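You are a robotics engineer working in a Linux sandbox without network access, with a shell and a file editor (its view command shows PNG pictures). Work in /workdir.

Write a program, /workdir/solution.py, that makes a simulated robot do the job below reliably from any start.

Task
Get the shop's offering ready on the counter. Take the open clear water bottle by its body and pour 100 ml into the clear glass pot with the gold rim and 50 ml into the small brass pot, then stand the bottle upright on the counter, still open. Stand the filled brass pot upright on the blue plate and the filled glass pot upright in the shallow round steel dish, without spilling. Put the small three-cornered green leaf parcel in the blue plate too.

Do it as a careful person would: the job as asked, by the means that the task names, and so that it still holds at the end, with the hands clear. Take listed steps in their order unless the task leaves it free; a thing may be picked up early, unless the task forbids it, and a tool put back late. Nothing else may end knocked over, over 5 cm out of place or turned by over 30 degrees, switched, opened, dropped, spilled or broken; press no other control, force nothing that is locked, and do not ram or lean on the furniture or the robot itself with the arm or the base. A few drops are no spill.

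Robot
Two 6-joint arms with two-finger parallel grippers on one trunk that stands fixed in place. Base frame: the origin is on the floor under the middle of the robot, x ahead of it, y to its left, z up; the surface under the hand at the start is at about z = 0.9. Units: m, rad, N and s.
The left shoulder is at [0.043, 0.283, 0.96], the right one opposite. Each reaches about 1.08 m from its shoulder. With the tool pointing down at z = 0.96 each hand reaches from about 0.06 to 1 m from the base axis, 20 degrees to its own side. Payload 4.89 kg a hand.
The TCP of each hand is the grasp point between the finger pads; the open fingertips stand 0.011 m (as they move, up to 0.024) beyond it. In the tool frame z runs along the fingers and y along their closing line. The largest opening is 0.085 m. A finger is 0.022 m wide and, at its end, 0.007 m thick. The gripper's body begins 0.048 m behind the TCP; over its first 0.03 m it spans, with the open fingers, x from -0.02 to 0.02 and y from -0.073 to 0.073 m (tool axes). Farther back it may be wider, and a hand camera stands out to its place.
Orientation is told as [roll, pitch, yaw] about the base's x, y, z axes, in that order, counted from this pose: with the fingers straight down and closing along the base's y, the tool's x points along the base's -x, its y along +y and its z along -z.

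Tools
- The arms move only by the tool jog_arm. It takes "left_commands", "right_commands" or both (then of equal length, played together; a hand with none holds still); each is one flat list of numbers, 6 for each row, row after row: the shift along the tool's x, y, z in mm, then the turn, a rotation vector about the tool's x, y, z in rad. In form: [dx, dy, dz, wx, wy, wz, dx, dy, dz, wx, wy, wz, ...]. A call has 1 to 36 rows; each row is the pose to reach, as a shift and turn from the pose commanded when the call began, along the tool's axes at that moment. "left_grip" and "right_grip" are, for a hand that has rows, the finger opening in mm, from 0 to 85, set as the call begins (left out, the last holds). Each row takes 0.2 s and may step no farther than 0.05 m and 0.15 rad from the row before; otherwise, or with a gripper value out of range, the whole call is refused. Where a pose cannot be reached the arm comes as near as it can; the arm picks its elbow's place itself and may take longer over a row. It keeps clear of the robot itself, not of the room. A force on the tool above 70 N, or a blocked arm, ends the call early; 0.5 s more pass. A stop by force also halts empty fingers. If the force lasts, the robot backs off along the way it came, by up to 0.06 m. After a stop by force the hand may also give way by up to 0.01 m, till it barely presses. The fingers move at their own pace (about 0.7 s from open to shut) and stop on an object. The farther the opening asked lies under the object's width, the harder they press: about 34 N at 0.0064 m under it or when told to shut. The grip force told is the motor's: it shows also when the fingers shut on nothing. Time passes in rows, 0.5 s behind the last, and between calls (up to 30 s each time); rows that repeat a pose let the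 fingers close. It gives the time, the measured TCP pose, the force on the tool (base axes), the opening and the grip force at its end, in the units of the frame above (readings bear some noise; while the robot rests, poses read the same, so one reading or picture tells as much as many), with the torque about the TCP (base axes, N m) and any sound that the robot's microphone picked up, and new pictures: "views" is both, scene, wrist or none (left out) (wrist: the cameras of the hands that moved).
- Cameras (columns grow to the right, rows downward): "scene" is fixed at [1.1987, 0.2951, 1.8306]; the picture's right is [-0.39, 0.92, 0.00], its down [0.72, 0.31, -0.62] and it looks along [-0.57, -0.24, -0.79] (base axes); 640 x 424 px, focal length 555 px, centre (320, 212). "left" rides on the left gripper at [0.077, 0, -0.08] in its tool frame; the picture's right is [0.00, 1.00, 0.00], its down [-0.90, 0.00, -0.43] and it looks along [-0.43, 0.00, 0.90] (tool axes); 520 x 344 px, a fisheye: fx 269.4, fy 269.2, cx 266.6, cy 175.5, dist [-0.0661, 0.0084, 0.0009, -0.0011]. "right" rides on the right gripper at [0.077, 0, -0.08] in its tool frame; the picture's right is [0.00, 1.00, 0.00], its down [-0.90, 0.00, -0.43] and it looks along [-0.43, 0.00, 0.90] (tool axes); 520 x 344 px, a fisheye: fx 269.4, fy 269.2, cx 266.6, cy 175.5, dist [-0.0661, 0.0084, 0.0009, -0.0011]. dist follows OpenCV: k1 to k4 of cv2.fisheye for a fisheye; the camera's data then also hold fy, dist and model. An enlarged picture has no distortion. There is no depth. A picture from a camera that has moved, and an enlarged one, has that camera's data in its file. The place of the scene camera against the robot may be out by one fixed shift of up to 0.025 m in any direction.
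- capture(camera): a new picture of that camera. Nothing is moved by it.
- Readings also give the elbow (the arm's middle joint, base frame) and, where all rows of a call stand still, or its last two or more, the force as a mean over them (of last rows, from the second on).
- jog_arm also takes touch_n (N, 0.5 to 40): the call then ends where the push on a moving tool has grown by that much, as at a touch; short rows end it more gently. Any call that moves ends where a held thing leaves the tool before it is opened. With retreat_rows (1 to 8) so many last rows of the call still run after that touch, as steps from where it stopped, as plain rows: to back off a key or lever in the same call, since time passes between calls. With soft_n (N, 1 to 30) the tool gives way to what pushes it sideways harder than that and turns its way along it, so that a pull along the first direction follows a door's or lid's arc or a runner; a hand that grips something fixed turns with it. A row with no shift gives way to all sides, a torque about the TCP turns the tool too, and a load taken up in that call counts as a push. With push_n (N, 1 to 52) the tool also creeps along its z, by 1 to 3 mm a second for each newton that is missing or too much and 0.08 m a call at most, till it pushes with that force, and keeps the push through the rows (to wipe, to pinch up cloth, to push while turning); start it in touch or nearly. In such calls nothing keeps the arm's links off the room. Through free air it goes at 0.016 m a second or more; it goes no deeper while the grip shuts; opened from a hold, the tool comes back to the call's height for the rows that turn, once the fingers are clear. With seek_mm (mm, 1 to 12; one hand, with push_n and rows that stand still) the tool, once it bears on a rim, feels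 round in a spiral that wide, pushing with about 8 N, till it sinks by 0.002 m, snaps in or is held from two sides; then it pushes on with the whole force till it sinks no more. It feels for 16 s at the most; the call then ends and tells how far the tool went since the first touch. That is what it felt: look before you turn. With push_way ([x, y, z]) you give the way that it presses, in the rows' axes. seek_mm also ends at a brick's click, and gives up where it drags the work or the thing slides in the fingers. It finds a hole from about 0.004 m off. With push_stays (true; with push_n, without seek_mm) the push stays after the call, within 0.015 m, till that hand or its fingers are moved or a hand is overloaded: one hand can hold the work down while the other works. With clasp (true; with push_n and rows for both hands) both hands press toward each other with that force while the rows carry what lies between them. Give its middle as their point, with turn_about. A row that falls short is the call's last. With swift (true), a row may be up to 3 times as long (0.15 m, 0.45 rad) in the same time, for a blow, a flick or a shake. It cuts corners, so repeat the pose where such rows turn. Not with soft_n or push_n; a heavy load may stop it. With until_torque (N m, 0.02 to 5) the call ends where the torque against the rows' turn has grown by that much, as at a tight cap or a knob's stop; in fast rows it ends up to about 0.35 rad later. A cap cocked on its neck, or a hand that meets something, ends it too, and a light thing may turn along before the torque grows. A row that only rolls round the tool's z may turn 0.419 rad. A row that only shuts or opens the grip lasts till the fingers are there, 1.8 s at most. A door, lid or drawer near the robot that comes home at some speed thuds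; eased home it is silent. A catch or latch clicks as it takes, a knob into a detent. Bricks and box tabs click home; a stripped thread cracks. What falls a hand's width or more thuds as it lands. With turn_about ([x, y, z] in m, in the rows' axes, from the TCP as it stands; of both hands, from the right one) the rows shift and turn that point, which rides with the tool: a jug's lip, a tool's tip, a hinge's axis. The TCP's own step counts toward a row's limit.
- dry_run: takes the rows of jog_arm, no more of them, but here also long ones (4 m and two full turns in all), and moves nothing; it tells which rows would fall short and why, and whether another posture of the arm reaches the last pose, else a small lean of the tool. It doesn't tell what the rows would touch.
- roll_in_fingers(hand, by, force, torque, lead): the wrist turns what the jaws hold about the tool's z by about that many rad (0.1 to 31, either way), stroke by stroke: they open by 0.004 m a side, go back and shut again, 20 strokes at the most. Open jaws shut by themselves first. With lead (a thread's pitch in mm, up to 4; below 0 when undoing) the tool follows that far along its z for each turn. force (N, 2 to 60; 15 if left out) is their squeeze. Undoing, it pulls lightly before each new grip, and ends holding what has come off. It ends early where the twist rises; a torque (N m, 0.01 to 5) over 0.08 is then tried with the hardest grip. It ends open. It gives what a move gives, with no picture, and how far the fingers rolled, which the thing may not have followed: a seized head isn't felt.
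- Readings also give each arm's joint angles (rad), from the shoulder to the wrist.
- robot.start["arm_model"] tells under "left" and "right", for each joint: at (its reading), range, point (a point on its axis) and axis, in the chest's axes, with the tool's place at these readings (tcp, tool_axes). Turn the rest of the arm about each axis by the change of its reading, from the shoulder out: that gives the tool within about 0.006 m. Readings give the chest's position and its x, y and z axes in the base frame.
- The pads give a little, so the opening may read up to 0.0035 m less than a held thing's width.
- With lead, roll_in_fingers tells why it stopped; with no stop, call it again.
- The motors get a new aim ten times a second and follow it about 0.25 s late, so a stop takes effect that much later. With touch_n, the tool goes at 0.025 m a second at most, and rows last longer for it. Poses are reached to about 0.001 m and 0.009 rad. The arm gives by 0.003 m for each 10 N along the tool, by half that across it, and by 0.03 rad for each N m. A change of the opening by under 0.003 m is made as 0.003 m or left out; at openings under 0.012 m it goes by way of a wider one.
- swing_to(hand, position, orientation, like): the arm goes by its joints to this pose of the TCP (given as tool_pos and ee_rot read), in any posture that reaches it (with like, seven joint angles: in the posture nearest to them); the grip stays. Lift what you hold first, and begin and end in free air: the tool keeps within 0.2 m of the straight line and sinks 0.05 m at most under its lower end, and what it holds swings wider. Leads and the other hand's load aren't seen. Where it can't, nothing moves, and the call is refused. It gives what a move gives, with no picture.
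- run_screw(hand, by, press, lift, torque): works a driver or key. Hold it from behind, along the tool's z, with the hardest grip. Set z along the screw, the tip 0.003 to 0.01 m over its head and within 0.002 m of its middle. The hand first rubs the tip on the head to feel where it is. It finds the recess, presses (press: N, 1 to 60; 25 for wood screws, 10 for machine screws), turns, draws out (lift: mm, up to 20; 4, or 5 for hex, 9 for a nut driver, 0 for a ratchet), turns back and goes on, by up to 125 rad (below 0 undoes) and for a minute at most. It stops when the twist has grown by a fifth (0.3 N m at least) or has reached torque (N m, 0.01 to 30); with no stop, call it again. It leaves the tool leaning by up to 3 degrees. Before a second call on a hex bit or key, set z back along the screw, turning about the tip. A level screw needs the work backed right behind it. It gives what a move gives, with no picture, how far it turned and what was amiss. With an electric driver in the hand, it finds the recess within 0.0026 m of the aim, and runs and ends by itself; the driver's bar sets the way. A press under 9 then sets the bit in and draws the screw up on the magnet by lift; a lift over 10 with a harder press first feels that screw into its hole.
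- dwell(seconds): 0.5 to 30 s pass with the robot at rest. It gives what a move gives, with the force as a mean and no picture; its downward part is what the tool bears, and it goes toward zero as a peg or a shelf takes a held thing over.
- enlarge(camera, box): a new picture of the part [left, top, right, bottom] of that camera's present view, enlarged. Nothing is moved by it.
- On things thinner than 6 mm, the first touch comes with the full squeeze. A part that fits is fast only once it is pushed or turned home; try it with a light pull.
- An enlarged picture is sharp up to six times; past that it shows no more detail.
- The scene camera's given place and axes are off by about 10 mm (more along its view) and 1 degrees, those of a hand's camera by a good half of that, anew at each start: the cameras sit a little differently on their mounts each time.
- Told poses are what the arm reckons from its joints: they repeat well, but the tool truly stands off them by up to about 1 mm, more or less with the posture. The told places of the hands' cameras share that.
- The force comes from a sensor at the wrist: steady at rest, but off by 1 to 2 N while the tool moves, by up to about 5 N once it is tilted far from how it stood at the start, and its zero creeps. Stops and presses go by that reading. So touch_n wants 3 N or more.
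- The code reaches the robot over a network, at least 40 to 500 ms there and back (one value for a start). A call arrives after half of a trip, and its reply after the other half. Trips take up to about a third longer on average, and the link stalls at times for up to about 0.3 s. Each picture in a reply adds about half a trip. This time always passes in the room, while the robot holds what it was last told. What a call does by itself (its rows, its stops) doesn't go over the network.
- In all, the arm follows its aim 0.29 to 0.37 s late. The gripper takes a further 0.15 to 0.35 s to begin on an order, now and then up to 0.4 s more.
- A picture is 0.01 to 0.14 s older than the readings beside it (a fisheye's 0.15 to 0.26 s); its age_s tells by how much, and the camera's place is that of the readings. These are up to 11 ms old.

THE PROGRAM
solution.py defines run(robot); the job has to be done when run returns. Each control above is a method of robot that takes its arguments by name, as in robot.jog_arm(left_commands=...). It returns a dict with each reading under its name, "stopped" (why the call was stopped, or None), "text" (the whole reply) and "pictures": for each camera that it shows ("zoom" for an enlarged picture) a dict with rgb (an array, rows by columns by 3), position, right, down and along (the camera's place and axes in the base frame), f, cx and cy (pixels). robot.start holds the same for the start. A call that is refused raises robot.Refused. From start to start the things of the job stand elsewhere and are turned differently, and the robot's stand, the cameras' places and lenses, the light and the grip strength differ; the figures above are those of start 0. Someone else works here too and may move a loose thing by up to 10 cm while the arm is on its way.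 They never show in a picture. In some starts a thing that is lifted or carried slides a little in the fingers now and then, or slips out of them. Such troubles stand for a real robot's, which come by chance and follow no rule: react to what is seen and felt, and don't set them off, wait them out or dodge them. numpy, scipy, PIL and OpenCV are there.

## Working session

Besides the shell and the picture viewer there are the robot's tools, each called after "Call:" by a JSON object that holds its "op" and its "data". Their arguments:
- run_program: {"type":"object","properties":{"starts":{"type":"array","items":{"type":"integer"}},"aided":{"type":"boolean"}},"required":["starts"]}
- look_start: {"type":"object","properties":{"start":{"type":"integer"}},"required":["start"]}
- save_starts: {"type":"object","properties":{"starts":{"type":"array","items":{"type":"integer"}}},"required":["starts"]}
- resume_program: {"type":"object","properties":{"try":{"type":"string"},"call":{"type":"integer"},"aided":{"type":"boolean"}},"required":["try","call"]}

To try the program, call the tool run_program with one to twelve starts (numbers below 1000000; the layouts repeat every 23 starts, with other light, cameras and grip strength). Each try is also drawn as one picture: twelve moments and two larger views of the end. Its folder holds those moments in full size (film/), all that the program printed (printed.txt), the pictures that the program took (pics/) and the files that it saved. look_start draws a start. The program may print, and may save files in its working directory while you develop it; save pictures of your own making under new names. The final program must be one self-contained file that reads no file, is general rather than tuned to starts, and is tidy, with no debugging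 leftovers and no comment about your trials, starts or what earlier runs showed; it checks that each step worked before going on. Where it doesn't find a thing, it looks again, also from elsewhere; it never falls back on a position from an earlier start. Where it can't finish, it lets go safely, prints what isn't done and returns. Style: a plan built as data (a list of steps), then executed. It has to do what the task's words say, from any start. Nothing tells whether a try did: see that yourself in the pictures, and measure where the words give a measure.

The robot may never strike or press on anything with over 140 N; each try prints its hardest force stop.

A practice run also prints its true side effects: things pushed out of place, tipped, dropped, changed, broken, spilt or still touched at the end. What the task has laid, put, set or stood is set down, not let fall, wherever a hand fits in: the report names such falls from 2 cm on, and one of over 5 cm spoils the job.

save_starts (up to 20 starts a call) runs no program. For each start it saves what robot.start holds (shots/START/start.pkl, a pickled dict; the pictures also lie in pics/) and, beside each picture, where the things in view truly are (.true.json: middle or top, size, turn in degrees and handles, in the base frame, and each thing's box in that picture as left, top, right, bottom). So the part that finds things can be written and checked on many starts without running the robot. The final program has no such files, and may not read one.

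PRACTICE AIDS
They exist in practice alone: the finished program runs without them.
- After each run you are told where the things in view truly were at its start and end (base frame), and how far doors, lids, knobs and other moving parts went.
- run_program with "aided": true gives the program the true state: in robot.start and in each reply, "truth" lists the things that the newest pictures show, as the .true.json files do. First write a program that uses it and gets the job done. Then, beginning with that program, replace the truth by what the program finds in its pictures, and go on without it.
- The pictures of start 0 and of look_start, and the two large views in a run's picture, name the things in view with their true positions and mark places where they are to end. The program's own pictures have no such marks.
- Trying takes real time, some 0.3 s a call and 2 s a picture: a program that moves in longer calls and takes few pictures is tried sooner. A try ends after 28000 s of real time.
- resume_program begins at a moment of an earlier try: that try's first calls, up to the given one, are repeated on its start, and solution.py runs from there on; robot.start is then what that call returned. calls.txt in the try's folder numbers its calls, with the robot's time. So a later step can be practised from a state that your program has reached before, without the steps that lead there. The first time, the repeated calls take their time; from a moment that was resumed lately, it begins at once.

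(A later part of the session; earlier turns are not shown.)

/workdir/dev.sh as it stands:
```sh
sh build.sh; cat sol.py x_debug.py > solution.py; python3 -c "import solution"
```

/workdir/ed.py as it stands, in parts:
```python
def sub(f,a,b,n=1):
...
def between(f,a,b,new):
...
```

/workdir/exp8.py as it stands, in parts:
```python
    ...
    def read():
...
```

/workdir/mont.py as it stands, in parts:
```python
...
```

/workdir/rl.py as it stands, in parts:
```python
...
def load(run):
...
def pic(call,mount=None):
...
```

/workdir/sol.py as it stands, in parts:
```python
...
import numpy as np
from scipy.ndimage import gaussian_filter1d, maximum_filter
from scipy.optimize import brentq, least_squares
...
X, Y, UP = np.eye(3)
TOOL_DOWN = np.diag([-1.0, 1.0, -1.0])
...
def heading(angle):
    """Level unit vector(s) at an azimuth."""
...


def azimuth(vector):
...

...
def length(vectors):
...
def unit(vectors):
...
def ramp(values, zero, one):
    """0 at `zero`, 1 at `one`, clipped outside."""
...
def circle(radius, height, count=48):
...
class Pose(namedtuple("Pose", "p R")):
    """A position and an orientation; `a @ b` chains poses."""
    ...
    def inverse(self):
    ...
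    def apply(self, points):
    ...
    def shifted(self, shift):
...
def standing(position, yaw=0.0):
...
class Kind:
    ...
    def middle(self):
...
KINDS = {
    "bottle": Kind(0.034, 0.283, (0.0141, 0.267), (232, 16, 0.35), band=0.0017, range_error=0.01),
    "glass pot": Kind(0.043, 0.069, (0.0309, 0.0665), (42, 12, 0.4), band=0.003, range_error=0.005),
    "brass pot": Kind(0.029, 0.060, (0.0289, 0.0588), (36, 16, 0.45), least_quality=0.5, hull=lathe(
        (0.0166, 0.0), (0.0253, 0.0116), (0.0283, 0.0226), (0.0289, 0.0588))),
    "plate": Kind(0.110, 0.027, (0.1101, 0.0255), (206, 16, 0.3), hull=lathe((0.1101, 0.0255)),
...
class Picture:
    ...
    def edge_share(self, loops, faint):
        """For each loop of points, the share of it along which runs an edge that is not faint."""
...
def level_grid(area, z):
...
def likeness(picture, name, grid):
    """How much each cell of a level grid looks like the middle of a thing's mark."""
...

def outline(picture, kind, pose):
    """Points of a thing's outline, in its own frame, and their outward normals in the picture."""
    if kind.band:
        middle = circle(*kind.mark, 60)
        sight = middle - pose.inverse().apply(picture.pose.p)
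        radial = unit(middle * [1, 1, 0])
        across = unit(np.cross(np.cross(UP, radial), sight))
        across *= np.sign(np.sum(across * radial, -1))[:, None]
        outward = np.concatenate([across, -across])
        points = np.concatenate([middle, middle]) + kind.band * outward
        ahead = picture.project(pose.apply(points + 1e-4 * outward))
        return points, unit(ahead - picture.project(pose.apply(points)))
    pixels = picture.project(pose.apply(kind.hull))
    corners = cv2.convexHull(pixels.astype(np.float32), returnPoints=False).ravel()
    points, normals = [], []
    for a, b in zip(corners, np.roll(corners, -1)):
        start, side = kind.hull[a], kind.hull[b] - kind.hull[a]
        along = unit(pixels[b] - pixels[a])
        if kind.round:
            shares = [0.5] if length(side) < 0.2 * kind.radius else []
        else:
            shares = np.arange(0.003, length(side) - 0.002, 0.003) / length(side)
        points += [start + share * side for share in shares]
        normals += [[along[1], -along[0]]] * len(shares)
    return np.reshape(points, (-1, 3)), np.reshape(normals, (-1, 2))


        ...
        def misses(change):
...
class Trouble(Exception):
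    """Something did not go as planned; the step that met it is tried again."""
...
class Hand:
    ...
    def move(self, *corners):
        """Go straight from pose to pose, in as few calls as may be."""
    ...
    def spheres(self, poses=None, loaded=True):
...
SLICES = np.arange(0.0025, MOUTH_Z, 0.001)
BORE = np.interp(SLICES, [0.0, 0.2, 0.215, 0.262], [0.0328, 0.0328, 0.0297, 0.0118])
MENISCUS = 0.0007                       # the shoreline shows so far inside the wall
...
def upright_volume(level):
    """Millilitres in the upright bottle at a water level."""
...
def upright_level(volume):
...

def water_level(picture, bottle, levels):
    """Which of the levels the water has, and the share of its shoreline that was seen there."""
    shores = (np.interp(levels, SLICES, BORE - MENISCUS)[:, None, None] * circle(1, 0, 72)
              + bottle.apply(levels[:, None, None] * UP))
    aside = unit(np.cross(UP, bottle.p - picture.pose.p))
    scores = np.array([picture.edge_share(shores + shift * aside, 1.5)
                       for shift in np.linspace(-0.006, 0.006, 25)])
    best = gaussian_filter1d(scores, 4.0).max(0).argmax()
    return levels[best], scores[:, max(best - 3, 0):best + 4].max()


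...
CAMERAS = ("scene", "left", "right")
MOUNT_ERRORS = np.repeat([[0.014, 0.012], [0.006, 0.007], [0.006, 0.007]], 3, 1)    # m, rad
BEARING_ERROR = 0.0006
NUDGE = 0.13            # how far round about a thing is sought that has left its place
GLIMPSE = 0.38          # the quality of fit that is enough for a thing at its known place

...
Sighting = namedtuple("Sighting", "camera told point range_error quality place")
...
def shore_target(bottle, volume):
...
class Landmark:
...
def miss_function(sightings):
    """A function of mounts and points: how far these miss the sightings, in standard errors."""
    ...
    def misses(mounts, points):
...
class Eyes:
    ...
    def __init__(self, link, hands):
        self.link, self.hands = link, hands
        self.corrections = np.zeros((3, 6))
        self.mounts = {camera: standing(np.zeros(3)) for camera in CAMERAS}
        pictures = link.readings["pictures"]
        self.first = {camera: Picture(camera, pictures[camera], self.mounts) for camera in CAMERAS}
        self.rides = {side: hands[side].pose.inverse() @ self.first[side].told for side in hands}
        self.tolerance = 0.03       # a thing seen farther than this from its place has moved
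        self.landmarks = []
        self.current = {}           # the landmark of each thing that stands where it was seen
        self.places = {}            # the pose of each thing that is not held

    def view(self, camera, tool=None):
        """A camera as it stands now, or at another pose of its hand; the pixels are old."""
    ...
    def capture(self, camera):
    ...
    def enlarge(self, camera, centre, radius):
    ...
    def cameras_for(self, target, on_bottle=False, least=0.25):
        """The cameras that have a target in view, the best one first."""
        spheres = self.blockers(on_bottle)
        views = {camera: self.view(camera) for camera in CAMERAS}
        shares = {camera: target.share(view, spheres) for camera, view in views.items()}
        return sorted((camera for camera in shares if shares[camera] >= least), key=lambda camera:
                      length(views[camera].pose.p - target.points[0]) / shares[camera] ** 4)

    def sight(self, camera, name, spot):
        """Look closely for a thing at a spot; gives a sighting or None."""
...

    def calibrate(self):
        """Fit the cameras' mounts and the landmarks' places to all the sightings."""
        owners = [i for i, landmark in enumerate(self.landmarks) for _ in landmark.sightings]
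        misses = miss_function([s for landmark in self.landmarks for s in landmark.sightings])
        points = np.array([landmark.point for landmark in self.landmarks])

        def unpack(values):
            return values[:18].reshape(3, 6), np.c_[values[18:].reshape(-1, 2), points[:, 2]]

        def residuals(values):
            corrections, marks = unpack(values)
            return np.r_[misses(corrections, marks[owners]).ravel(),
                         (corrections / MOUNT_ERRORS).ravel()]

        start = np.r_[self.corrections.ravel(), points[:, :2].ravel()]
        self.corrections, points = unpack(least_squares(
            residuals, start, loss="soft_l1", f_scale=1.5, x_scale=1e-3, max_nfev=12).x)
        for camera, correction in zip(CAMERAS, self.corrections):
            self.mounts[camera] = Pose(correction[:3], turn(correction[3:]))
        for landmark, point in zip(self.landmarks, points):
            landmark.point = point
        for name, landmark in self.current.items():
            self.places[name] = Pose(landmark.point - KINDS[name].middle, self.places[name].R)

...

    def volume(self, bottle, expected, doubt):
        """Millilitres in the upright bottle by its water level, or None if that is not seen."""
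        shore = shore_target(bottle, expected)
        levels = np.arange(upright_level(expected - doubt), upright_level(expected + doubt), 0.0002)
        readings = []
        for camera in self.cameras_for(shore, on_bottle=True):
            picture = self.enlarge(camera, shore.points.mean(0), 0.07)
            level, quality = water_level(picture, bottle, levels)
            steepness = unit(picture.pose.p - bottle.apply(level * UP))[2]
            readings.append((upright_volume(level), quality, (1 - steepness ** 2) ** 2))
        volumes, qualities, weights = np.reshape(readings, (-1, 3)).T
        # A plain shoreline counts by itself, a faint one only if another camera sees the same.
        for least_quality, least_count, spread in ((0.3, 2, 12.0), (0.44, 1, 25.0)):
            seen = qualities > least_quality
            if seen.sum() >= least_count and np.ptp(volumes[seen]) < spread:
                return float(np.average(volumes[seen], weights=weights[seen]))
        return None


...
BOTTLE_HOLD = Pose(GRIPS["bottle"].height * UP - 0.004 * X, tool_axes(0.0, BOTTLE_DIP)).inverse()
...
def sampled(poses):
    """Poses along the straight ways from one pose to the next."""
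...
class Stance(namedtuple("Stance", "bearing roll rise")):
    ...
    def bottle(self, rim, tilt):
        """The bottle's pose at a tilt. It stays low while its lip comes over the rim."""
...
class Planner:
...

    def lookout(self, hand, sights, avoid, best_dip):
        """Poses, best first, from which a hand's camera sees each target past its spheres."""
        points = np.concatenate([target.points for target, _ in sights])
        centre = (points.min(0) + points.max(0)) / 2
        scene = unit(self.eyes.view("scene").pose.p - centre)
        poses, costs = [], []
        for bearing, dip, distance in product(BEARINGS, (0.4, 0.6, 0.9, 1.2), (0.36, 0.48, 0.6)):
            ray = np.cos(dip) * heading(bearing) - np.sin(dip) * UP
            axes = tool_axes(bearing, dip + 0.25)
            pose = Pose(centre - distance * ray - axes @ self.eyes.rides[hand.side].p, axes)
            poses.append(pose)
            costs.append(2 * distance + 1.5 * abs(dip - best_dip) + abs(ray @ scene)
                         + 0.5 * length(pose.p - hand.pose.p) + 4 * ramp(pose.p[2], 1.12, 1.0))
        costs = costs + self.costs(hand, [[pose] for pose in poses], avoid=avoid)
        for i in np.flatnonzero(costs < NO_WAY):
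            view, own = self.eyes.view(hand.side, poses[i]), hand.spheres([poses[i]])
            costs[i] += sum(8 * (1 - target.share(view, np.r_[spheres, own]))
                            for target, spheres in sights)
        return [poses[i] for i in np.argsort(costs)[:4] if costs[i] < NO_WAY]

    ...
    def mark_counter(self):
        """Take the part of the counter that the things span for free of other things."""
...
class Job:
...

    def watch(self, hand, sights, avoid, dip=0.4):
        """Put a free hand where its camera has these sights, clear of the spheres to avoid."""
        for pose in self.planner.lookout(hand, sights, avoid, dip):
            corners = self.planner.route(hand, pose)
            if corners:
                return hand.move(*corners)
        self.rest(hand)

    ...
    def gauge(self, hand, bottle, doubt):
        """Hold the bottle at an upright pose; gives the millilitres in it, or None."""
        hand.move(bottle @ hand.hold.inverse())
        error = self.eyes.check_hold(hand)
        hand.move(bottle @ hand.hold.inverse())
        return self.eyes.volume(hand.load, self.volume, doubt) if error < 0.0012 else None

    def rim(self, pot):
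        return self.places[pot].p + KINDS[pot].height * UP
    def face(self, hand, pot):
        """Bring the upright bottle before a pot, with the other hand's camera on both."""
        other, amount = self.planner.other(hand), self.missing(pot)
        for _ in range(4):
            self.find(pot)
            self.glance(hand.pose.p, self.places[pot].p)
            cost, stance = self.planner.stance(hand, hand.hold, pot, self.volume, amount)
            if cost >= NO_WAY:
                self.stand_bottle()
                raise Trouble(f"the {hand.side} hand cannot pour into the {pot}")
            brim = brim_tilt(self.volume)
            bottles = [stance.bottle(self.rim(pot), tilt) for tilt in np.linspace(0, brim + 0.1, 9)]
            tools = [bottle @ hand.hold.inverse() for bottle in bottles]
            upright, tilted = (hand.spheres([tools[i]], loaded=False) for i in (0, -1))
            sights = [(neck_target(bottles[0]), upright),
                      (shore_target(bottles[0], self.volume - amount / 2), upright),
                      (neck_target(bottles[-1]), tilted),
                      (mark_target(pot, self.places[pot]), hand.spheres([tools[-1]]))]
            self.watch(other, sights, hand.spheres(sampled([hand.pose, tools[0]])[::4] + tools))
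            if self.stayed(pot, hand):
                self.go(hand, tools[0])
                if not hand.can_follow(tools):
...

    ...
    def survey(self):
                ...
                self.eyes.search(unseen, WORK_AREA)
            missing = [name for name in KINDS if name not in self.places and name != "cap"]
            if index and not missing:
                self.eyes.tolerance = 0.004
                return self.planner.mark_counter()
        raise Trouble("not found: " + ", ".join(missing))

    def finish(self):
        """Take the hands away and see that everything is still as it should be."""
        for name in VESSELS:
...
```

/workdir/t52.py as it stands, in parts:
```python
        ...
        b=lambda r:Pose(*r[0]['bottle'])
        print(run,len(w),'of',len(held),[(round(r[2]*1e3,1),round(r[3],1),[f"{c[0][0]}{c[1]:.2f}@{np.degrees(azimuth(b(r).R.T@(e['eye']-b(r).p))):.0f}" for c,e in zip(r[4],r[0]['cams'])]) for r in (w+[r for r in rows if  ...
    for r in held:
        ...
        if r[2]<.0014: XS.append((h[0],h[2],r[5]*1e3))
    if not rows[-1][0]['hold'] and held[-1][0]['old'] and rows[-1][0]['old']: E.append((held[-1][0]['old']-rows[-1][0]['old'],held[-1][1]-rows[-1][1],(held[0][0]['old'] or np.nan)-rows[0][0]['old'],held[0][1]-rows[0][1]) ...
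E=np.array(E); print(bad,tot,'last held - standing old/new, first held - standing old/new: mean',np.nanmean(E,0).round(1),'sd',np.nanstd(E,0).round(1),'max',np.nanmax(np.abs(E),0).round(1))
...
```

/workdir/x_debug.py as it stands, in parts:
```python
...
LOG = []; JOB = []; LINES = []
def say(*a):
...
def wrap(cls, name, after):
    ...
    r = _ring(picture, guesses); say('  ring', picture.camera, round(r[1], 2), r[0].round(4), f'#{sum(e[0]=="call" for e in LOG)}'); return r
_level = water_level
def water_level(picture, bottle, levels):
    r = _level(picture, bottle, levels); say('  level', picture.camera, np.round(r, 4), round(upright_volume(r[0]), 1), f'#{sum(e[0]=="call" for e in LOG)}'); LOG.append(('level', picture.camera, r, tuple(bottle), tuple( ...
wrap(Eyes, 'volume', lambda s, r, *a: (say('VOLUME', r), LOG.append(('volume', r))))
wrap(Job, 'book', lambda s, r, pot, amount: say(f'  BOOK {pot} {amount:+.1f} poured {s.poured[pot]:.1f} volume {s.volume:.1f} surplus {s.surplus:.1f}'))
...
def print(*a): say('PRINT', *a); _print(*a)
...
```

```bash
cd /workdir; sed -i "s/rows\[0\]\[0\]\['old'\],held/(rows[0][0]['old'] or np.nan),held/; s/round(r\[2\]\*1e3,1),round(r\[3\],1)/float(round(r[2]*1e3,1)),float(round(r[3],1))/" t52.py; python3 t52.py; python3 t51.py 1048 1049 1046 1037 1042
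```

```text
020_start1025 0 of 7 [(1.0, 3.1, ['l0.66@-10', 's0.75@-64'])]
020_start1032 3 of 8 [(1.4, 1.6, ['r0.58@12', 's0.51@24']), (1.5, 1.6, ['r0.57@12', 's0.52@23'])]
020_start1035 4 of 9 [(1.5, 1.5, ['l0.59@8', 's0.60@-30']), (1.5, 0.8, ['l0.63@8', 's0.54@-30'])]
022_start1037 0 of 8 [(0.9, 3.1, ['l0.50@-23', 's0.43@-142'])]
022_start1046 4 of 8 [(1.8, 0.5, ['l0.72@5', 's0.71@-18']), (1.9, 0.5, ['l0.67@5', 's0.72@-18'])]
022_start1048 0 of 9 [(0.9, 10.0, ['l0.47@-66', 's0.33@-165'])]
025_start1049 0 of 7 [(0.7, 20.7, ['r0.67@-94', 'l0.51@93', 's0.69@33'])]
025_start1051 5 of 8 [(2.2, 2.6, ['l0.69@-7', 's0.69@-7']), (2.3, 3.8, ['l0.70@-7', 's0.38@-8'])]
025_start1052 5 of 7 [(5.9, 0.0, ['l0.70@-12', 's0.25@-149']), (5.8, 0.0, ['l0.70@-12', 's0.29@-150'])]
025_start1053 0 of 8 [(0.9, 3.8, ['r0.54@37', 's0.66@59'])]
025_start1055 0 of 11 [(1.0, 3.5, ['r0.47@12', 's0.52@85']), (1.0, 3.4, ['r0.53@12', 's0.59@85'])]
21 278 last held - standing old/new, first held - standing old/new: mean [ 1.4 -0.3  0.4 -0.9] sd [5.3 2.5 2.9 8.4] max [26.3  6.1  8.4 48.4]
0 3 160 [ 0.8 -0.6  0.7] 1.2
3 6 40 [ 0.7 -2.1  0.8] 2.5
6 12 18 [-6.  -6.1 -0.4] 1.3
12 20 20 [ -7.9 -12.5  -2. ] 1.0
20 50 19 [-19.  -19.6  -5.6] 3.2
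== 022_start1037
  0 old 564.6 new 564.2 x -0.3 sdL 0.7 res 2.2 ring  | r q0.65 s+0.5 az-84 dip29 l q0.69 s-2.0 az85 dip30 s q0.73 s-1.0 az-30 dip48
  0 old 562.6 new 563.5 x +0.6 sdL 0.9 res 0.7 ring [ 0. -0.] | l q0.66 s+0.0 az-7 dip22 s q0.70 s-0.5 az-85 dip44
 72 old 496.7 new 496.1 x -1.0 sdL 0.9 res 1.2 ring [-0. -1.] | l q0.64 s+1.0 az-7 dip24 s q0.77 s+1.0 az-85 dip45
 24 old 472.6 new 472.0 x -0.9 sdL 0.9 res 0.8 ring [ 0. -1.] | l q0.70 s+0.5 az-7 dip24 s q0.76 s+1.0 az-85 dip45
  9 old 464.4 new 462.1 x -2.4 sdL 0.9 res 0.9 ring [-1. -1.] | l q0.73 s+0.5 az-7 dip24 s q0.74 s+2.5 az-85 dip45
  0 old 463.3 new 462.5 x -1.6 sdL 0.9 res 0.4 ring [-1. -1.] | l q0.67 s+1.0 az-23 dip23 s q0.69 s+1.0 az-143 dip49
 33 old 434.7 new 434.0 x -1.4 sdL 0.9 res 0.6 ring [-5. -5.] | l q0.62 s+1.0 az-23 dip24 s q0.59 s+0.5 az-143 dip50
 17 old 420.6 new 419.4 x -1.0 sdL 0.9 res 3.1 ring [-11. -12.] | l q0.50 s-2.5 az-23 dip25 s q0.43 s+1.5 az-142 dip50
  7 old 411.6 new 410.4 x -3.3 sdL 0.9 res 1.4 ring [-18. -15.] | l q0.53 s+2.5 az-23 dip25 s q0.36 s+2.0 az-142 dip50
  0 old 410.4 new 410.6 x -0.0 sdL 1.0 res 0.3 ring  | l q0.77 s+0.0 az119 dip35 s q0.86 s+0.0 az-28 dip51
== 022_start1042
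  0 old 579.8 new 579.9 x +0.2 sdL 0.7 res 1.5 ring  | r q0.72 s+0.0 az-92 dip32 l q0.62 s+1.5 az92 dip28 s q0.76 s+0.0 az-32 dip33
  0 old 579.8 new 580.1 x +0.5 sdL 0.8 res 0.9 ring [ 2. -1.] | r q0.74 s+1.0 az40 dip20 s q0.73 s+0.0 az96 dip31
 72 old 506.2 new 507.2 x +2.3 sdL 0.8 res 1.2 ring [ 2. -1.] | r q0.67 s+1.5 az40 dip23 s q0.64 s+2.5 az95 dip32
 20 old 490.9 new 491.6 x +2.2 sdL 0.8 res 0.5 ring [ 2. -2.] | r q0.65 s+1.0 az40 dip23 s q0.71 s+2.5 az96 dip32
 10 old 480.9 new 481.9 x +1.9 sdL 0.8 res 0.2 ring [ 2. -1.] | r q0.70 s+1.0 az40 dip24 s q0.73 s+2.0 az95 dip32
  0 old 480.0 new 485.3 x +3.6 sdL 1.0 res 0.7 ring [ 4. -2.] | r q0.64 s+1.0 az7 dip24 s q0.68 s+2.5 az46 dip29
 33 old 445.5 new 450.4 x +3.3 sdL 1.0 res 1.2 ring [ 4. -1.] | r q0.63 s-0.5 az8 dip25 s q0.75 s+2.5 az46 dip30
 13 old 434.7 new 439.6 x +3.0 sdL 1.0 res 0.9 ring [ 4. -1.] | r q0.60 s+1.0 az8 dip25 s q0.73 s+2.0 az47 dip30
  5 old 428.8 new 434.1 x +3.5 sdL 1.0 res 0.6 ring [ 3. -1.] | r q0.59 s+0.5 az8 dip26 s q0.71 s+2.5 az46 dip30
  0 old 431.5 new 431.4 x -0.1 sdL 0.9 res 0.6 ring  | r q0.79 s+0.5 az-121 dip34 s q0.74 s+0.0 az-36 dip33
== 022_start1046
  0 old 457.4 new 457.7 x -0.3 sdL 0.8 res 0.9 ring  | r q0.69 s+0.5 az-94 dip38 l q0.61 s-0.5 az93 dip28 s q0.73 s-0.5 az39 dip56
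  0 old 464.4 new 465.8 x +0.5 sdL 1.8 res 0.5 ring [-2. -3.] | l q0.72 s+0.0 az5 dip27 s q0.71 s-0.5 az-18 dip47
 72 old 398.7 new 400.3 x +0.6 sdL 1.9 res 0.5 ring [-2. -2.] | l q0.67 s+0.0 az5 dip29 s q0.72 s-0.5 az-18 dip47
 24 old 379.7 new 380.7 x +0.3 sdL 2.0 res 0.6 ring [-2. -2.] | l q0.61 s+0.0 az5 dip29 s q0.69 s-0.5 az-18 dip47
 13 old 362.1 new 363.4 x +0.3 sdL 2.0 res 0.6 ring [-1. -1.] | l q0.59 s+0.0 az5 dip30 s q0.67 s-0.5 az-18 dip48
  0 old 358.6 new 361.7 x +1.8 sdL 1.0 res 1.6 ring [ 1. -0.] | l q0.53 s-2.0 az-36 dip26 s q0.66 s-1.0 az-90 dip55
 33 old 325.7 new 326.5 x -0.1 sdL 1.0 res 1.8 ring [ 1. -0.] | l q0.42 s+1.5 az-36 dip27 s q0.54 s-0.5 az-90 dip55
 14 old 311.5 new 313.8 x +1.3 sdL 1.0 res 0.8 ring [ 1. -0.] | l q0.48 s-1.0 az-36 dip27 s q0.60 s-1.0 az-90 dip55
  3 old 306.2 new 308.3 x +0.9 sdL 1.0 res 1.1 ring [ 1. -0.] | l q0.48 s-1.0 az-36 dip27 s q0.56 s-0.5 az-90 dip56
  0 old 308.2 new 308.3 x -0.2 sdL 1.0 res 0.6 ring  | l q0.78 s-0.5 az115 dip32 s q0.83 s-0.5 az39 dip55
== 022_start1048
  0 old 445.8 new 446.1 x -0.0 sdL 0.7 res 0.3 ring  | r q0.70 s+0.0 az-86 dip36 l q0.59 s+0.0 az87 dip29 s q0.75 s+0.0 az-45 dip47
  0 old 445.4 new 446.6 x +1.2 sdL 0.9 res 2.0 ring [ 2. -1.] | l q0.68 s-2.0 az-22 dip24 s q0.76 s+0.0 az-116 dip43
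 72 old 382.8 new 383.2 x +0.4 sdL 0.9 res 2.1 ring [ 2. -1.] | l q0.61 s-2.0 az-22 dip26 s q0.54 s+0.5 az-116 dip44
 26 old 360.4 new 361.5 x +0.9 sdL 0.9 res 1.6 ring [ 2. -1.] | l q0.63 s-1.5 az-22 dip26 s q0.49 s+0.0 az-116 dip44
 12 old 349.2 new 349.9 x +1.0 sdL 0.9 res 1.6 ring [ 2. -0.] | l q0.62 s-1.5 az-22 dip27 s q0.51 s+0.0 az-116 dip45
  4 old 342.5 new 343.8 x +1.4 sdL 0.9 res 1.4 ring [ 2. -1.] | l q0.64 s-1.5 az-22 dip27 s q0.51 s-0.5 az-116 dip45
  0 old 342.3 new 337.8 x +4.1 sdL 0.9 res 10.0 ring [ 3. -1.] | l q0.47 s-3.0 az-66 dip27 s q0.33 s-10.5 az-165 dip38
 33 old 315.2 new 317.5 x +3.3 sdL 1.1 res 0.0 ring [ 3. -1.] | l q0.54 s-3.0 az-65 dip27
 18 old 299.7 new 300.5 x +1.1 sdL 1.2 res 0.0 ring [-0. -1.] | l q0.64 s-1.0 az-66 dip28
  7 old 290.2 new 290.6 x +0.5 sdL 1.2 res 0.0 ring [-0. -1.] | l q0.65 s-0.5 az-66 dip28
  0 old 289.3 new 289.9 x -0.2 sdL 1.0 res 0.8 ring  | l q0.65 s-0.5 az121 dip31 s q0.72 s+0.5 az-46 dip55
== 025_start1049
  0 old 0.0 new 615.2 x +1.6 sdL 0.7 res 20.7 ring  | r q0.67 s+0.0 az-94 dip33 l q0.51 s+5.0 az93 dip25 s q0.69 s+0.0 az33 dip52
  0 old 567.9 new 567.7 x +0.0 sdL 0.7 res 0.8 ring  | r q0.58 s+0.5 az-91 dip20 l q0.55 s+0.5 az93 dip26 s q0.68 s+0.0 az33 dip52
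  0 old 568.4 new 566.8 x -1.0 sdL 1.3 res 0.2 ring [ 1. -1.] | l q0.66 s+0.0 az-10 dip21 s q0.55 s+0.5 az-31 dip47
 72 old 494.1 new 495.8 x +0.6 sdL 1.3 res 0.7 ring [ 0. -1.] | l q0.65 s-0.5 az-11 dip24 s q0.61 s-0.5 az-31 dip48
 20 old 480.5 new 478.6 x -1.1 sdL 1.4 res 0.3 ring [-2. -3.] | l q0.74 s+0.0 az-10 dip25 s q0.57 s+0.5 az-31 dip48
 10 old 468.4 new 466.9 x -0.9 sdL 1.4 res 1.0 ring [-2. -3.] | l q0.71 s+1.0 az-11 dip26 s q0.56 s+0.0 az-31 dip48
  0 old 467.9 new 466.8 x -1.2 sdL 0.9 res 0.4 ring [-2. -3.] | l q0.60 s+1.0 az-35 dip23 s q0.66 s+1.0 az-98 dip52
 33 old 434.3 new 433.4 x -1.0 sdL 0.9 res 1.0 ring [-2. -3.] | l q0.57 s+1.5 az-35 dip24 s q0.73 s+0.5 az-97 dip52
 13 old 417.8 new 417.7 x -0.2 sdL 0.9 res 0.4 ring [-2. -3.] | l q0.56 s+0.5 az-35 dip24 s q0.72 s+0.0 az-97 dip53
  0 old 420.8 new 420.3 x -0.1 sdL 0.9 res 0.6 ring  | l q0.57 s-0.5 az119 dip30 s q0.69 s-0.5 az36 dip53
```

```bash
cd /workdir; cat > t53.py <<'E'
from rl import *
from scipy.ndimage import gaussian_filter
G=pickle.load(open('gauges.pkl','rb'))
def peak(c,b,sl,rng):
    keep=np.abs(c['shifts'])<=rng+1e-6; sc=c['scores'].astype(np.float32)[keep]; sh=c['shifts'][keep]
    sm=gaussian_filter(sc,(sl,4.0)); i,j=np.unravel_index(sm.argmax(),sm.shape)
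    return b.apply(c['levels'][j]*UP)+sh[i]*c['aside'],sc[max(i-3,0):i+4,max(j-3,0):j+4].max()
def fit(ev,sl,sx,sy,thr,old=False):
    b=Pose(*ev['bottle']); 
    if not ev['hold']: sx=sy=.001
    S=[(c['eye'],*peak(c,b,sl,.018 if ev['hold'] else .006)) for c in ev['cams']]
    for mq,cnt in ((.3,2),(.44,1)):
        s=[k for k in S if k[2]>mq]
        if len(s)<cnt: continue
        A=[];y=[]
        for eye,P,q in s:
            ray=unit(P-eye); M=np.eye(3)-np.outer(ray,ray); A.append(M@b.R/.0006); y.append(M@(P-b.p)/.0006)
        A=np.r_[np.concatenate(A),[[1/sx,0,0],[0,1/sy,0]]]; y=np.r_[np.concatenate(y),0,0]
        x=np.linalg.lstsq(A,y,rcond=None)[0]; res=length(A@x-y)
        if res<thr: return x,res,len(s)
    return None
def score(*a):
    D=[];E=[];X=[];none=0;R=[]
    for evs in G:
        if '1052' in evs[0]['run']: continue
        rows=[(ev,fit(ev,*a) if a else ev['old'] and (np.array([0,0,upright_level(ev['old'])]),0,0)) for ev in evs]; none+=sum(not r[1] for r in rows)
        rows=[(ev,upright_volume(r[0][2]),r[0],r[1]) for ev,r in rows if r]; R+=[r[3] for r in rows]
        for p,q in zip(rows,rows[1:]):
            if p[0]['hold'] and q[0]['hold'] and q[0]['dose']:
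                moved=length(Pose(*p[0]['hold']).apply([0,0,.267])-Pose(*q[0]['hold']).apply([0,0,.267]))
                if moved<.0015: X.append((q[2]-p[2])[0]*1e3)
                if q[0]['dose'][1]<13: D.append(p[1]-q[1]-q[0]['dose'][1])
            elif p[0]['hold'] and not q[0]['hold'] and p[0]['bottle'][0][2]>.905 or (p[0]['hold'] and q[0]['hold']): E.append(p[1]-q[1])
    return f'none {none} small dose err sd {np.std(D):.2f} (n {len(D)}) other-pose sd {np.std(E):.2f} max {np.abs(E).max():.1f} x jitter {np.std(X):.2f} res {np.percentile(R,[50,95,99,100]).round(1)}'
if __name__=='__main__':
    print('old',score())
    for sl in (0,1,2,3,4): print(sl,score(sl,.005,.002,7))
    for sx in (.001,.002,.003,.01): print('sx',sx,score(2,sx,.002,7))
    for sy in (.0003,.001,.004): print('sy',sy,score(2,.005,sy,7))
E
python3 t53.py
```

```text
old none 1 small dose err sd 2.37 (n 64) other-pose sd 4.31 max 26.3 x jitter 0.00 res [0. 0. 0. 0.]
0 none 1 small dose err sd 2.67 (n 64) other-pose sd 3.72 max 14.7 x jitter 0.84 res [1.  2.9 4.4 5. ]
1 none 1 small dose err sd 2.77 (n 64) other-pose sd 3.77 max 12.6 x jitter 0.77 res [1.  2.9 4.3 4.4]
2 none 1 small dose err sd 2.59 (n 64) other-pose sd 3.32 max 12.9 x jitter 1.03 res [1.  2.8 4.1 5.6]
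3 none 1 small dose err sd 2.46 (n 64) other-pose sd 3.15 max 12.5 x jitter 0.89 res [1.  2.9 4.  5.5]
4 none 1 small dose err sd 2.56 (n 64) other-pose sd 3.16 max 12.1 x jitter 0.87 res [1.  2.7 3.9 5.5]
sx 0.001 none 5 small dose err sd 2.53 (n 62) other-pose sd 6.25 max 46.8 x jitter 0.43 res [1.4 3.1 4.3 5.8]
sx 0.002 none 1 small dose err sd 2.51 (n 64) other-pose sd 3.28 max 12.9 x jitter 0.63 res [1.2 2.8 5.4 6.6]
sx 0.003 none 1 small dose err sd 2.52 (n 64) other-pose sd 3.31 max 13.3 x jitter 0.77 res [1.1 2.8 4.9 5.7]
sx 0.01 none 1 small dose err sd 2.73 (n 64) other-pose sd 3.31 max 12.3 x jitter 5.53 res [0.9 2.8 4.1 6.8]
sy 0.0003 none 1 small dose err sd 2.89 (n 64) other-pose sd 2.41 max 5.7 x jitter 1.31 res [1.3 3.4 5.6 6.6]
sy 0.001 none 1 small dose err sd 2.45 (n 64) other-pose sd 3.00 max 11.3 x jitter 1.25 res [1.1 3.  4.4 6.1]
sy 0.004 none 1 small dose err sd 2.69 (n 64) other-pose sd 3.44 max 13.1 x jitter 0.97 res [0.9 2.8 4.  5.4]
```

```bash
cd /workdir; cat > t54.py <<'E'
from t53 import *
for a in ((3,.005,.0005,8),(3,.005,.0008,8),(3,.004,.0005,9),(3,.006,.0005,8),(4,.005,.0005,8)): print(a,score(*a))
a=(3,.005,.0005,8)
for evs in G:
    if '1052' in evs[0]['run']: continue
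    rows=[(ev,fit(ev,*a)) for ev in evs]
    for (e0,p),(e1,q) in zip(rows,rows[1:]):
        if not p or not q: continue
        dv=upright_volume(p[0][2])-upright_volume(q[0][2]); dose=e1['dose'][1] if e1['dose'] else 0
        if q[1]>4.5 or (abs(dv-dose)>4.5 and dose<13) or (q[2]==1):
            b=Pose(*e1['bottle']); print(evs[0]['run'],e1['cams'][0]['n'],f'dose {dose:.1f} new {dv:.1f} old {(e0["old"] or 0)-(e1["old"] or 0):.1f} x {p[0][0]*1e3:.1f}->{q[0][0]*1e3:.1f} res {q[1]:.1f} cams {q[2]}',[f"{c['cam'][0]}{peak(c,b,3,.018)[1]:.2f}" for c in e1['cams']])
E
python3 t54.py
```

```text
(3, 0.005, 0.0005, 8) none 1 small dose err sd 2.26 (n 64) other-pose sd 2.56 max 6.9 x jitter 1.37 res [1.2 3.1 5.1 6.7]
(3, 0.005, 0.0008, 8) none 1 small dose err sd 2.33 (n 64) other-pose sd 2.79 max 10.0 x jitter 1.23 res [1.1 3.  4.6 6. ]
(3, 0.004, 0.0005, 9) none 1 small dose err sd 2.26 (n 64) other-pose sd 2.60 max 8.1 x jitter 1.04 res [1.2 3.1 5.3 6.7]
(3, 0.006, 0.0005, 8) none 1 small dose err sd 2.26 (n 64) other-pose sd 2.54 max 6.3 x jitter 1.69 res [1.2 3.1 5.  6.7]
(4, 0.005, 0.0005, 8) none 1 small dose err sd 2.32 (n 64) other-pose sd 2.56 max 7.3 x jitter 1.36 res [1.2 3.1 5.6 6.7]
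019_start1021 198 dose 0.0 new -2.3 old -4.4 x 1.1->-0.3 res 0.4 cams 1 ['s0.72']
019_start1023 85 dose 0.0 new -5.9 old -4.4 x 0.1->1.5 res 1.3 cams 2 ['l0.69', 's0.72']
019_start1023 144 dose 0.0 new 6.3 old 4.8 x 0.8->-1.9 res 2.3 cams 2 ['l0.61', 's0.68']
019_start1024 192 dose 3.2 new 9.6 old 6.5 x 0.1->-3.8 res 2.8 cams 2 ['r0.56', 's0.42']
019_start1024 209 dose 0.0 new 3.5 old 6.4 x -3.8->-0.0 res 0.0 cams 1 ['s0.67', 'r0.20']
020_start1028 209 dose 0.0 new 5.8 old 2.8 x 1.7->-0.8 res 0.2 cams 1 ['l0.64']
020_start1028 221 dose 33.0 new 35.5 old 37.3 x -0.8->0.8 res 0.2 cams 1 ['l0.55']
020_start1028 233 dose 10.8 new 13.0 old 13.5 x 0.8->0.0 res 0.0 cams 1 ['l0.49']
020_start1030 192 dose 0.0 new 2.5 old -1.7 x 1.8->0.0 res 0.0 cams 1 ['s0.62', 'r0.26']
020_start1035 125 dose 10.6 new 2.2 old 3.7 x -1.9->-1.5 res 2.4 cams 2 ['l0.61', 's0.58']
020_start1035 160 dose 0.0 new 6.3 old 4.1 x -1.5->-3.0 res 1.6 cams 2 ['l0.60', 's0.52']
022_start1041 142 dose 0.0 new 6.1 old 3.2 x 2.6->2.8 res 1.5 cams 2 ['l0.63', 's0.65']
022_start1044 201 dose 0.0 new 3.9 old 1.7 x 0.3->-0.3 res 0.4 cams 1 ['s0.66']
022_start1046 87 dose 0.0 new -7.7 old -7.0 x -0.2->0.1 res 1.0 cams 2 ['l0.72', 's0.71']
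022_start1046 126 dose 12.5 new 17.1 old 17.5 x 0.8->1.2 res 1.2 cams 2 ['l0.59', 's0.67']
022_start1048 169 dose 0.0 new -0.9 old 0.1 x 2.1->2.2 res 0.4 cams 1 ['l0.47', 's0.33']
022_start1048 182 dose 33.0 new 27.2 old 27.2 x 2.2->2.2 res 0.4 cams 1 ['l0.54']
022_start1048 194 dose 17.5 new 16.6 old 15.5 x 2.2->0.5 res 0.1 cams 1 ['l0.64']
022_start1048 206 dose 7.2 new 9.9 old 9.5 x 0.5->0.0 res 0.0 cams 1 ['l0.65']
025_start1051 92 dose 0.0 new -3.8 old -8.4 x -0.0->-2.8 res 5.1 cams 2 ['l0.69', 's0.69']
025_start1051 109 dose 72.0 new 79.1 old 64.1 x -2.8->-13.9 res 4.6 cams 1 ['l0.70', 's0.38']
025_start1051 126 dose 25.3 new 8.6 old 24.6 x -13.9->-1.8 res 6.7 cams 2 ['l0.62', 's0.35']
025_start1051 143 dose 9.9 new 9.5 old 3.5 x -1.8->-3.4 res 6.4 cams 2 ['l0.64', 's0.39']
025_start1051 160 dose 7.6 new 9.6 old 9.2 x -3.4->-5.7 res 6.4 cams 2 ['l0.65', 's0.43']
025_start1051 180 dose 0.0 new 6.9 old 11.1 x -5.7->-4.6 res 1.4 cams 2 ['l0.69', 's0.65']
025_start1051 229 dose 0.0 new -4.5 old 4.3 x -5.1->0.3 res 1.4 cams 2 ['l0.70', 's0.69']
025_start1053 124 dose 11.6 new 12.4 old 12.6 x 1.0->1.2 res 0.2 cams 1 ['r0.56']
025_start1053 143 dose 0.0 new 4.7 old 2.8 x 1.2->-0.3 res 1.3 cams 2 ['r0.54', 's0.67']
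025_start1055 190 dose 19.7 new 14.1 old 9.3 x -2.8->-7.5 res 4.6 cams 2 ['r0.47', 's0.52']
025_start1055 207 dose 13.5 new 10.5 old 2.1 x -7.5->-12.0 res 5.2 cams 2 ['r0.53', 's0.59']
025_start1055 220 dose 12.1 new 10.8 old 7.4 x -12.0->-12.4 res 4.6 cams 2 ['r0.49', 's0.60']
```

```bash
cd /workdir; cat > t55.py <<'E'
from t53 import *
import re
out=[]
for evs in G:
    run=evs[0]['run']
    if '1052' in run: continue
    L,C=load(run); txt=open(f'runs/{run}/log.txt').read()
    rings=[(int(n),cam,float(q),np.array(p.split(),float)) for cam,q,p,n in re.findall(r'ring (\w+) (\S+) \[([^\]]*)\] #(\d+)',txt)]
    mounts={}; k=0; at={}
    for e in L:
        if e[0]=='call': k+=1; at[k]=dict(mounts)
        elif e[0]=='sight': mounts[e[2]]=e[6]
        elif e[0]=='level': mounts[e[1]]=e[4]; at[k]=dict(mounts)
    for ev in evs:
        if not ev['hold']: continue
        n=ev['cams'][0]['n']; rs=[r for r in rings if n-5<=r[0]<n and r[2]>.22]
        if len(rs)<2 or len(ev['cams'])<2: continue
        side='left' if any(r[1]=='right' for r in rs) and not any(r[1]=='left' for r in rs) else 'right'
        last=[c for c in C[:rs[0][0]] if side+'_tool_pos' in c[3]][-1][3]
        tool=Pose(np.array(last[side+'_tool_pos']),Rotation.from_euler('xyz',last[side+'_ee_rot']).as_matrix()@TOOL_DOWN); b=tool@Pose(*ev['hold'])
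        A=[];y=[]
        for m,cam,q,P in rs:
            eye=[c['eye'] for c in ev['cams'] if c['cam']==cam]
            if not eye: continue
            ray=unit(P-eye[0]); M=np.eye(3)-np.outer(ray,ray); A.append(M@b.R); y.append(M@(P-b.apply([0,0,.267])))
        if len(A)<2: continue
        x=np.linalg.lstsq(np.concatenate(A),np.concatenate(y),rcond=None)[0]; f=fit(ev,3,.01,.01,99)
        if f and f[2]==2: out.append((run,side,*(x*1e3),*(f[0][:2]*1e3),length(np.concatenate(A)@x-np.concatenate(y))*1e3))
O=np.array([o[2:] for o in out]); print(len(O),'ring xyz, shore xy, res: sd',O.std(0).round(2),'mean',O.mean(0).round(2),'corr y',np.corrcoef(O[:,1],O[:,4])[0,1].round(2),'sd diff',(O[:,1]-O[:,4]).std().round(2))
for s in ('left','right'): m=np.array([o[1]==s for o in out]); print(s,O[m].mean(0).round(2),O[m].std(0).round(2))
for o in out:
    if abs(o[3])>2.5 or abs(o[6])>2.5: print(o[0],o[1],np.round(o[2:],1))
E
python3 t55.py
```

```text
264 ring xyz, shore xy, res: sd [0.65 0.87 0.32 3.66 1.23 0.54] mean [-0.12  0.1  -0.14 -0.33 -0.1   0.57] corr y 0.52 sd diff 1.07
left [-0.18 -0.36 -0.15 -0.48 -0.07  0.55] [0.4  0.71 0.23 2.77 1.11 0.44]
right [-0.09  0.39 -0.14 -0.23 -0.12  0.58] [0.76 0.84 0.37 4.12 1.3  0.6 ]
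022_start1048 right [-0.   0.4 -0.   3.9 -8.8  0.3]
025_start1051 right [ 3.8 -1.7  1.3  2.3 -3.   1.1]
025_start1051 right [  3.2  -1.6   1.1 -48.1   3.    1.1]
025_start1051 right [ 3.3 -1.6  1.1  6.4 -4.1  0.9]
025_start1051 right [ 2.7 -1.4  0.9  4.4 -4.   1.1]
025_start1051 right [ 2.5 -1.2  0.8 -1.3 -2.6  1.2]
025_start1051 right [ 1.  -1.2  0.6 -2.7 -2.6  0.1]
025_start1053 left [-1.1 -1.9 -0.7 -0.4 -2.6  0.1]
025_start1053 left [-1.1 -2.  -0.8 -0.5 -2.7  0.2]
025_start1053 left [-0.8 -1.  -0.5 -2.6 -2.5  0. ]
```

```bash
cd /workdir; cat > t56.py <<'E'
import t53
from t53 import *
_fit=t53.fit
def fit2(ev,sl,s0,k,sy,thr):
    m=length(Pose(*ev['hold']).apply([0,0,.267])-BOTTLE_HOLD.apply([0,0,.267])) if ev['hold'] else 0
    return _fit(ev,sl,s0+k*m,sy,thr)
t53.fit=fit2
for a in ((3,.002,.25,.0005,8),(3,.002,.25,.0007,7),(3,.002,.25,.001,7),(3,.001,.25,.0007,7),(3,.001,.2,.001,7),(3,.0015,.2,.0007,6),(3,.003,.2,.0007,7)): print(a,score(*a))
E
python3 t56.py
```

```text
(3, 0.002, 0.25, 0.0005, 8) none 1 small dose err sd 2.26 (n 64) other-pose sd 2.49 max 6.3 x jitter 1.37 res [1.3 3.1 4.9 6.7]
(3, 0.002, 0.25, 0.0007, 7) none 1 small dose err sd 2.31 (n 64) other-pose sd 2.63 max 8.5 x jitter 1.28 res [1.2 3.  4.5 6.1]
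(3, 0.002, 0.25, 0.001, 7) none 1 small dose err sd 2.37 (n 64) other-pose sd 2.80 max 10.4 x jitter 1.13 res [1.1 3.  4.  5.8]
(3, 0.001, 0.25, 0.0007, 7) none 1 small dose err sd 2.30 (n 64) other-pose sd 2.58 max 8.9 x jitter 0.96 res [1.3 3.2 4.5 6.1]
(3, 0.001, 0.2, 0.001, 7) none 1 small dose err sd 2.33 (n 64) other-pose sd 2.72 max 10.7 x jitter 0.74 res [1.3 3.1 4.1 5.8]
(3, 0.0015, 0.2, 0.0007, 6) none 1 small dose err sd 2.97 (n 64) other-pose sd 2.43 max 6.4 x jitter 1.12 res [1.3 3.1 4.5 5.7]
(3, 0.003, 0.2, 0.0007, 7) none 1 small dose err sd 2.31 (n 64) other-pose sd 2.66 max 8.4 x jitter 1.40 res [1.2 3.  4.5 6.1]
```

```bash
cd /workdir; python3 - <<'E'
from ed import *
sub('a_head.py','import gaussian_filter1d, maximum_filter','import gaussian_filter, gaussian_filter1d, maximum_filter')
sub('c_vision.py','''def outline(picture, kind, pose):''','''def common_shift(picture, places, reach):
    """The level shift, up to `reach`, by which a picture shows all the things off their places."""
    shifts = level_grid((reach + KINDS["plate"].radius + 0.03) * np.array([-1, 1, -1, 1]), 0.0)
    scores = [likeness(picture, name, shifts + place.apply(KINDS[name].middle))
              for name, place in places.items()]
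    total = gaussian_filter(maximum_filter(np.maximum(scores, 0), (1, 9, 9)).sum(0), 3.0)
    return shifts.reshape(-1, 3)[np.argmax(total * (length(shifts) < reach))]


def outline(picture, kind, pose):''')
between('e_water.py','def water_level(',None,'''def match_shore(picture, bottle, levels, reach):
    """The middle of the shoreline, up to `reach` off the bottle's axis, and the share seen of it."""
    middles = bottle.apply(levels[:, None] * UP)
    radii = np.interp(levels, SLICES, BORE - MENISCUS)
    shores = middles[:, None] + radii[:, None, None] * circle(1, 0, 72)
    shifts = np.outer(np.arange(-reach, reach, 0.0005),
                      unit(np.cross(UP, bottle.p - picture.pose.p)))
    scores = np.array([picture.edge_share(shores + shift, 1.5) for shift in shifts])
    shift, level = np.unravel_index(gaussian_filter(scores, (3.0, 4.0)).argmax(), scores.shape)
    return middles[level] + shifts[shift], maximum_filter(scores, 7)[shift, level]
''')
between('f_eyes.py','    def volume(self',None,'''    def sight_shore(self, camera, bottle, levels, reach):
        picture = self.enlarge(camera, bottle.apply(levels.mean() * UP), 0.07)
        centre, quality = match_shore(picture, bottle, levels, reach)
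        seen = picture.pose.inverse().apply(centre)
        return Sighting(camera, picture.told, seen, 1.0, quality, None)

    def volume(self, bottle, expected, doubt, play=0.001):
        """Millilitres in the upright bottle by its water level, or None if that is not seen.

        The level is measured from the ring; the body may be off by about `play` along its own x.
        """
        ring = KINDS["bottle"].middle
        levels = np.arange(upright_level(expected - doubt), upright_level(expected + doubt), 0.0002)
        sightings = [self.sight_shore(camera, bottle, levels, 0.005 + 2 * play)
                     for camera in self.cameras_for(shore_target(bottle, expected), on_bottle=True)]

        def residuals(middle, misses):
            return np.r_[misses(self.corrections, bottle.apply(middle)).ravel(),
                         middle[:2] / [play, BEARING_ERROR]]

        # A plain shoreline counts by itself, a faint one only if another camera sees the same.
        for least_quality, least_count in ((0.3, 2), (0.44, 1)):
            seen = [sighting for sighting in sightings if sighting.quality > least_quality]
            if len(seen) >= least_count:
                fit = least_squares(residuals, levels.mean() * UP, args=[miss_function(seen)])
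                if length(fit.fun) < 8:
                    return upright_volume(ring[2] - length(ring - fit.x))
        return None
''')
sub('f_eyes.py','''BEARING_ERROR = 0.0006
''','''BEARING_ERROR = 0.0006
SCENE_ERROR = 0.15      # how far off the scene camera may show things before it is calibrated
''')
sub('f_eyes.py','''        self.tolerance = 0.03 ''','''        self.cameras = list(hands)  # those that are trusted
        self.tolerance = 0.03 ''')
sub('f_eyes.py','''        views = {camera: self.view(camera) for camera in CAMERAS}
''','''        views = {camera: self.view(camera) for camera in self.cameras}
''')
sub('f_eyes.py','''    def calibrate(self):''','''    def align_scene(self):
        """Calibrate the scene camera by what the hands' cameras have found; tells if it is done."""
        if "scene" not in self.cameras and self.places:
            shift = common_shift(self.capture("scene"), self.places, SCENE_ERROR)
            sightings = {name: self.sight("scene", name, place.p + shift)
                         for name, place in self.places.items()}
            plain = [name for name, sighting in sightings.items()
                     if sighting and sighting.quality >= KINDS[name].least_quality]
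            if len(plain) >= 4:
                for name in plain:
                    self.current[name].sightings.append(sightings[name])
                self.calibrate(rounds=60)
                self.cameras.append("scene")
        return "scene" in self.cameras

    def calibrate(self, rounds=12):''')
sub('f_eyes.py','x_scale=1e-3, max_nfev=12).x)','x_scale=1e-3, max_nfev=rounds).x)')
sub('h_job.py','''            missing = [name for name in KINDS if name not in self.places and name != "cap"]
            if index and not missing:
                self.eyes.tolerance = 0.004
                return self.planner.mark_counter()
        raise Trouble("not found: " + ", ".join(missing))
''','''            missing = [name for name in KINDS if name not in self.places and name != "cap"]
            if self.eyes.align_scene() and index and not missing:
                break
        if missing:
            raise Trouble("not found: " + ", ".join(missing))
        self.eyes.tolerance = 0.004
        self.planner.mark_counter()
''')
sub('h_job.py','''        hand.move(bottle @ hand.hold.inverse())
        return self.eyes.volume(hand.load, self.volume, doubt) if error < 0.0012 else None
''','''        hand.move(bottle @ hand.hold.inverse())
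        # A bottle that has slid along the pads may have shifted across them too.
        ring = KINDS["bottle"].middle
        play = 0.0015 + 0.25 * length(hand.hold.apply(ring) - BOTTLE_HOLD.apply(ring))
        return self.eyes.volume(hand.load, self.volume, doubt, play) if error < 0.0012 else None
''')
sub('h_job.py','''    def watch(self, hand, sights, avoid, dip=0.4):
        """Put a free hand where its camera has these sights, clear of the spheres to avoid."""
        for pose in self.planner.lookout(hand, sights, avoid, dip):''','''    def watch(self, hand, sights, avoid, dip, flank=UP):
        """Put a free hand where its camera has these sights, clear of the spheres to avoid."""
        for pose in self.planner.lookout(hand, sights, avoid, dip, flank):''')
sub('h_job.py','''            self.watch(other, sights, hand.spheres(sampled([hand.pose, tools[0]])[::4] + tools))
''','''            swept = hand.spheres(sampled([hand.pose, tools[0]])[::4] + tools)
            self.watch(other, sights, swept, 0.4, flank=bottles[0].R @ Y)
''')
sub('g_planner.py','''    def lookout(self, hand, sights, avoid, best_dip):
        """Poses, best first, from which a hand's camera sees each target past its spheres."""
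''','''    def lookout(self, hand, sights, avoid, best_dip, flank):
        """Poses, best first, from which a hand's camera sees each target past its spheres.

        The view should not be square to `flank`: shifts along it could not be told from heights.
        """
''')
sub('g_planner.py','''                         + 0.5 * length(pose.p - hand.pose.p) + 4 * ramp(pose.p[2], 1.12, 1.0))
''','''                         + 0.5 * length(pose.p - hand.pose.p) + 4 * ramp(pose.p[2], 1.12, 1.0)
                         + 2 * ramp(abs(heading(bearing) @ flank), 0.5, 0.1))
''')
between('x_debug.py','_level = water_level',"wrap(Eyes, 'volume'",'''_level = match_shore
def match_shore(picture, bottle, levels, reach):
    c, q = _level(picture, bottle, levels, reach); l = bottle.inverse().apply(c); e = bottle.inverse().apply(picture.pose.p)
    say('  level', picture.camera, f'q{q:.2f}', (1e3 * l).round(1), round(upright_volume(l[2]), 1), f'az{np.degrees(azimuth(e)):.0f}', f'#{sum(e[0]=="call" for e in LOG)}'); LOG.append(('level', picture.camera, (l[2], q), tuple(bottle), tuple(picture.mounts[picture.camera]))); return c, q
_shift = common_shift
def common_shift(*a):
    r = _shift(*a); say('SHIFT', (1e3 * r).round()); return r
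def _cal(self, r, rounds=12):
    if rounds > 12:
        S = [(s, l.point) for l in self.landmarks for s in l.sightings]; m = length(miss_function([s for s, _ in S])(self.corrections, np.array([p for _, p in S]))[:, :3])
        say('ALIGNED', (self.corrections[0] * [1e3, 1e3, 1e3, 57.3, 57.3, 57.3]).round(1), 'misses', m[[s.camera == 'scene' for s, _ in S]].round(1), 'max', m.max().round(1))
wrap(Eyes, 'calibrate', _cal)
''')
E
sh build.sh; awk 'length>100{print FILENAME": "FNR}' sol.py
cat > t57.py <<'E'
# common_shift against the final calibration, on the logged survey pictures, with extra offsets
from rl import *
import re,os
rng=np.random.default_rng(0); N={'water bottle':'bottle','glass pot':'glass pot','brass pot':'brass pot','blue plate':'plate','parts dish':'dish','leaf parcel':'parcel'}; out=[]
for d in sorted(glob.glob('runs/019_start10*')+glob.glob('runs/02[025]_start10*')):
    L=pickle.load(open(d+'/log.pkl','rb')); call=[e for e in L if e[0]=='call' and e[1]=='capture' and 'scene' in e[3]['pictures']][0]
    m=Pose(*[e for e in L if e[0]=='sight' and e[2]=='scene'][-1][6]); places={}
    for e in L:
        if e[0]=='sight' and e[4] and e[2]!='scene' and e[1] not in places: places[e[1]]=standing([*e[5][0][:2],.9])
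        if e[0]=='hold': break
    p=pic(call); s0=common_shift(p,places,.15); P=np.array([.6,0,.93]); ray=p.told.R@((p.told@m).inverse().apply(P)); q=p.told.p+ray*(.93-p.told.p[2])/ray[2]-P
    extra=.08*heading(rng.uniform(0,7)); p.told=p.told.shifted(extra); t=__import__('time').process_time(); s1=common_shift(p,places,.15)-extra
    out.append((length(s0-q),length(s1-q)))
    if max(out[-1])>.012: print(d,len(places),(s0*1e3).round(),(s1*1e3).round(),(q*1e3).round())
print(len(out),(np.median(out,0)*1e3).round(1),(np.max(out,0)*1e3).round(1),__import__('time').process_time()-t)
E
python3 t57.py; python3 t22.py 0 23 | awk '{print $1,$2}' | tr '\n' ';'
```

```text
sol.py: 749
runs/025_start1052 7 [-60.  84.   0.] [-45.  59.   0.] [-20.  66.   0.]
36 [5.7 5.6] [43.6 25.4] 0.25997823799999864
0 ok;1 ok;2 ok;3 ok;4 ok;5 ok;6 ok;7 ok;8 ok;9 ok;10 ok;11 ok;12 ok;13 ok;14 ok;15 ok;16 ok;17 ok;18 ok;19 ok;20 ok;21 ok;22 ok;MEAN high;
```

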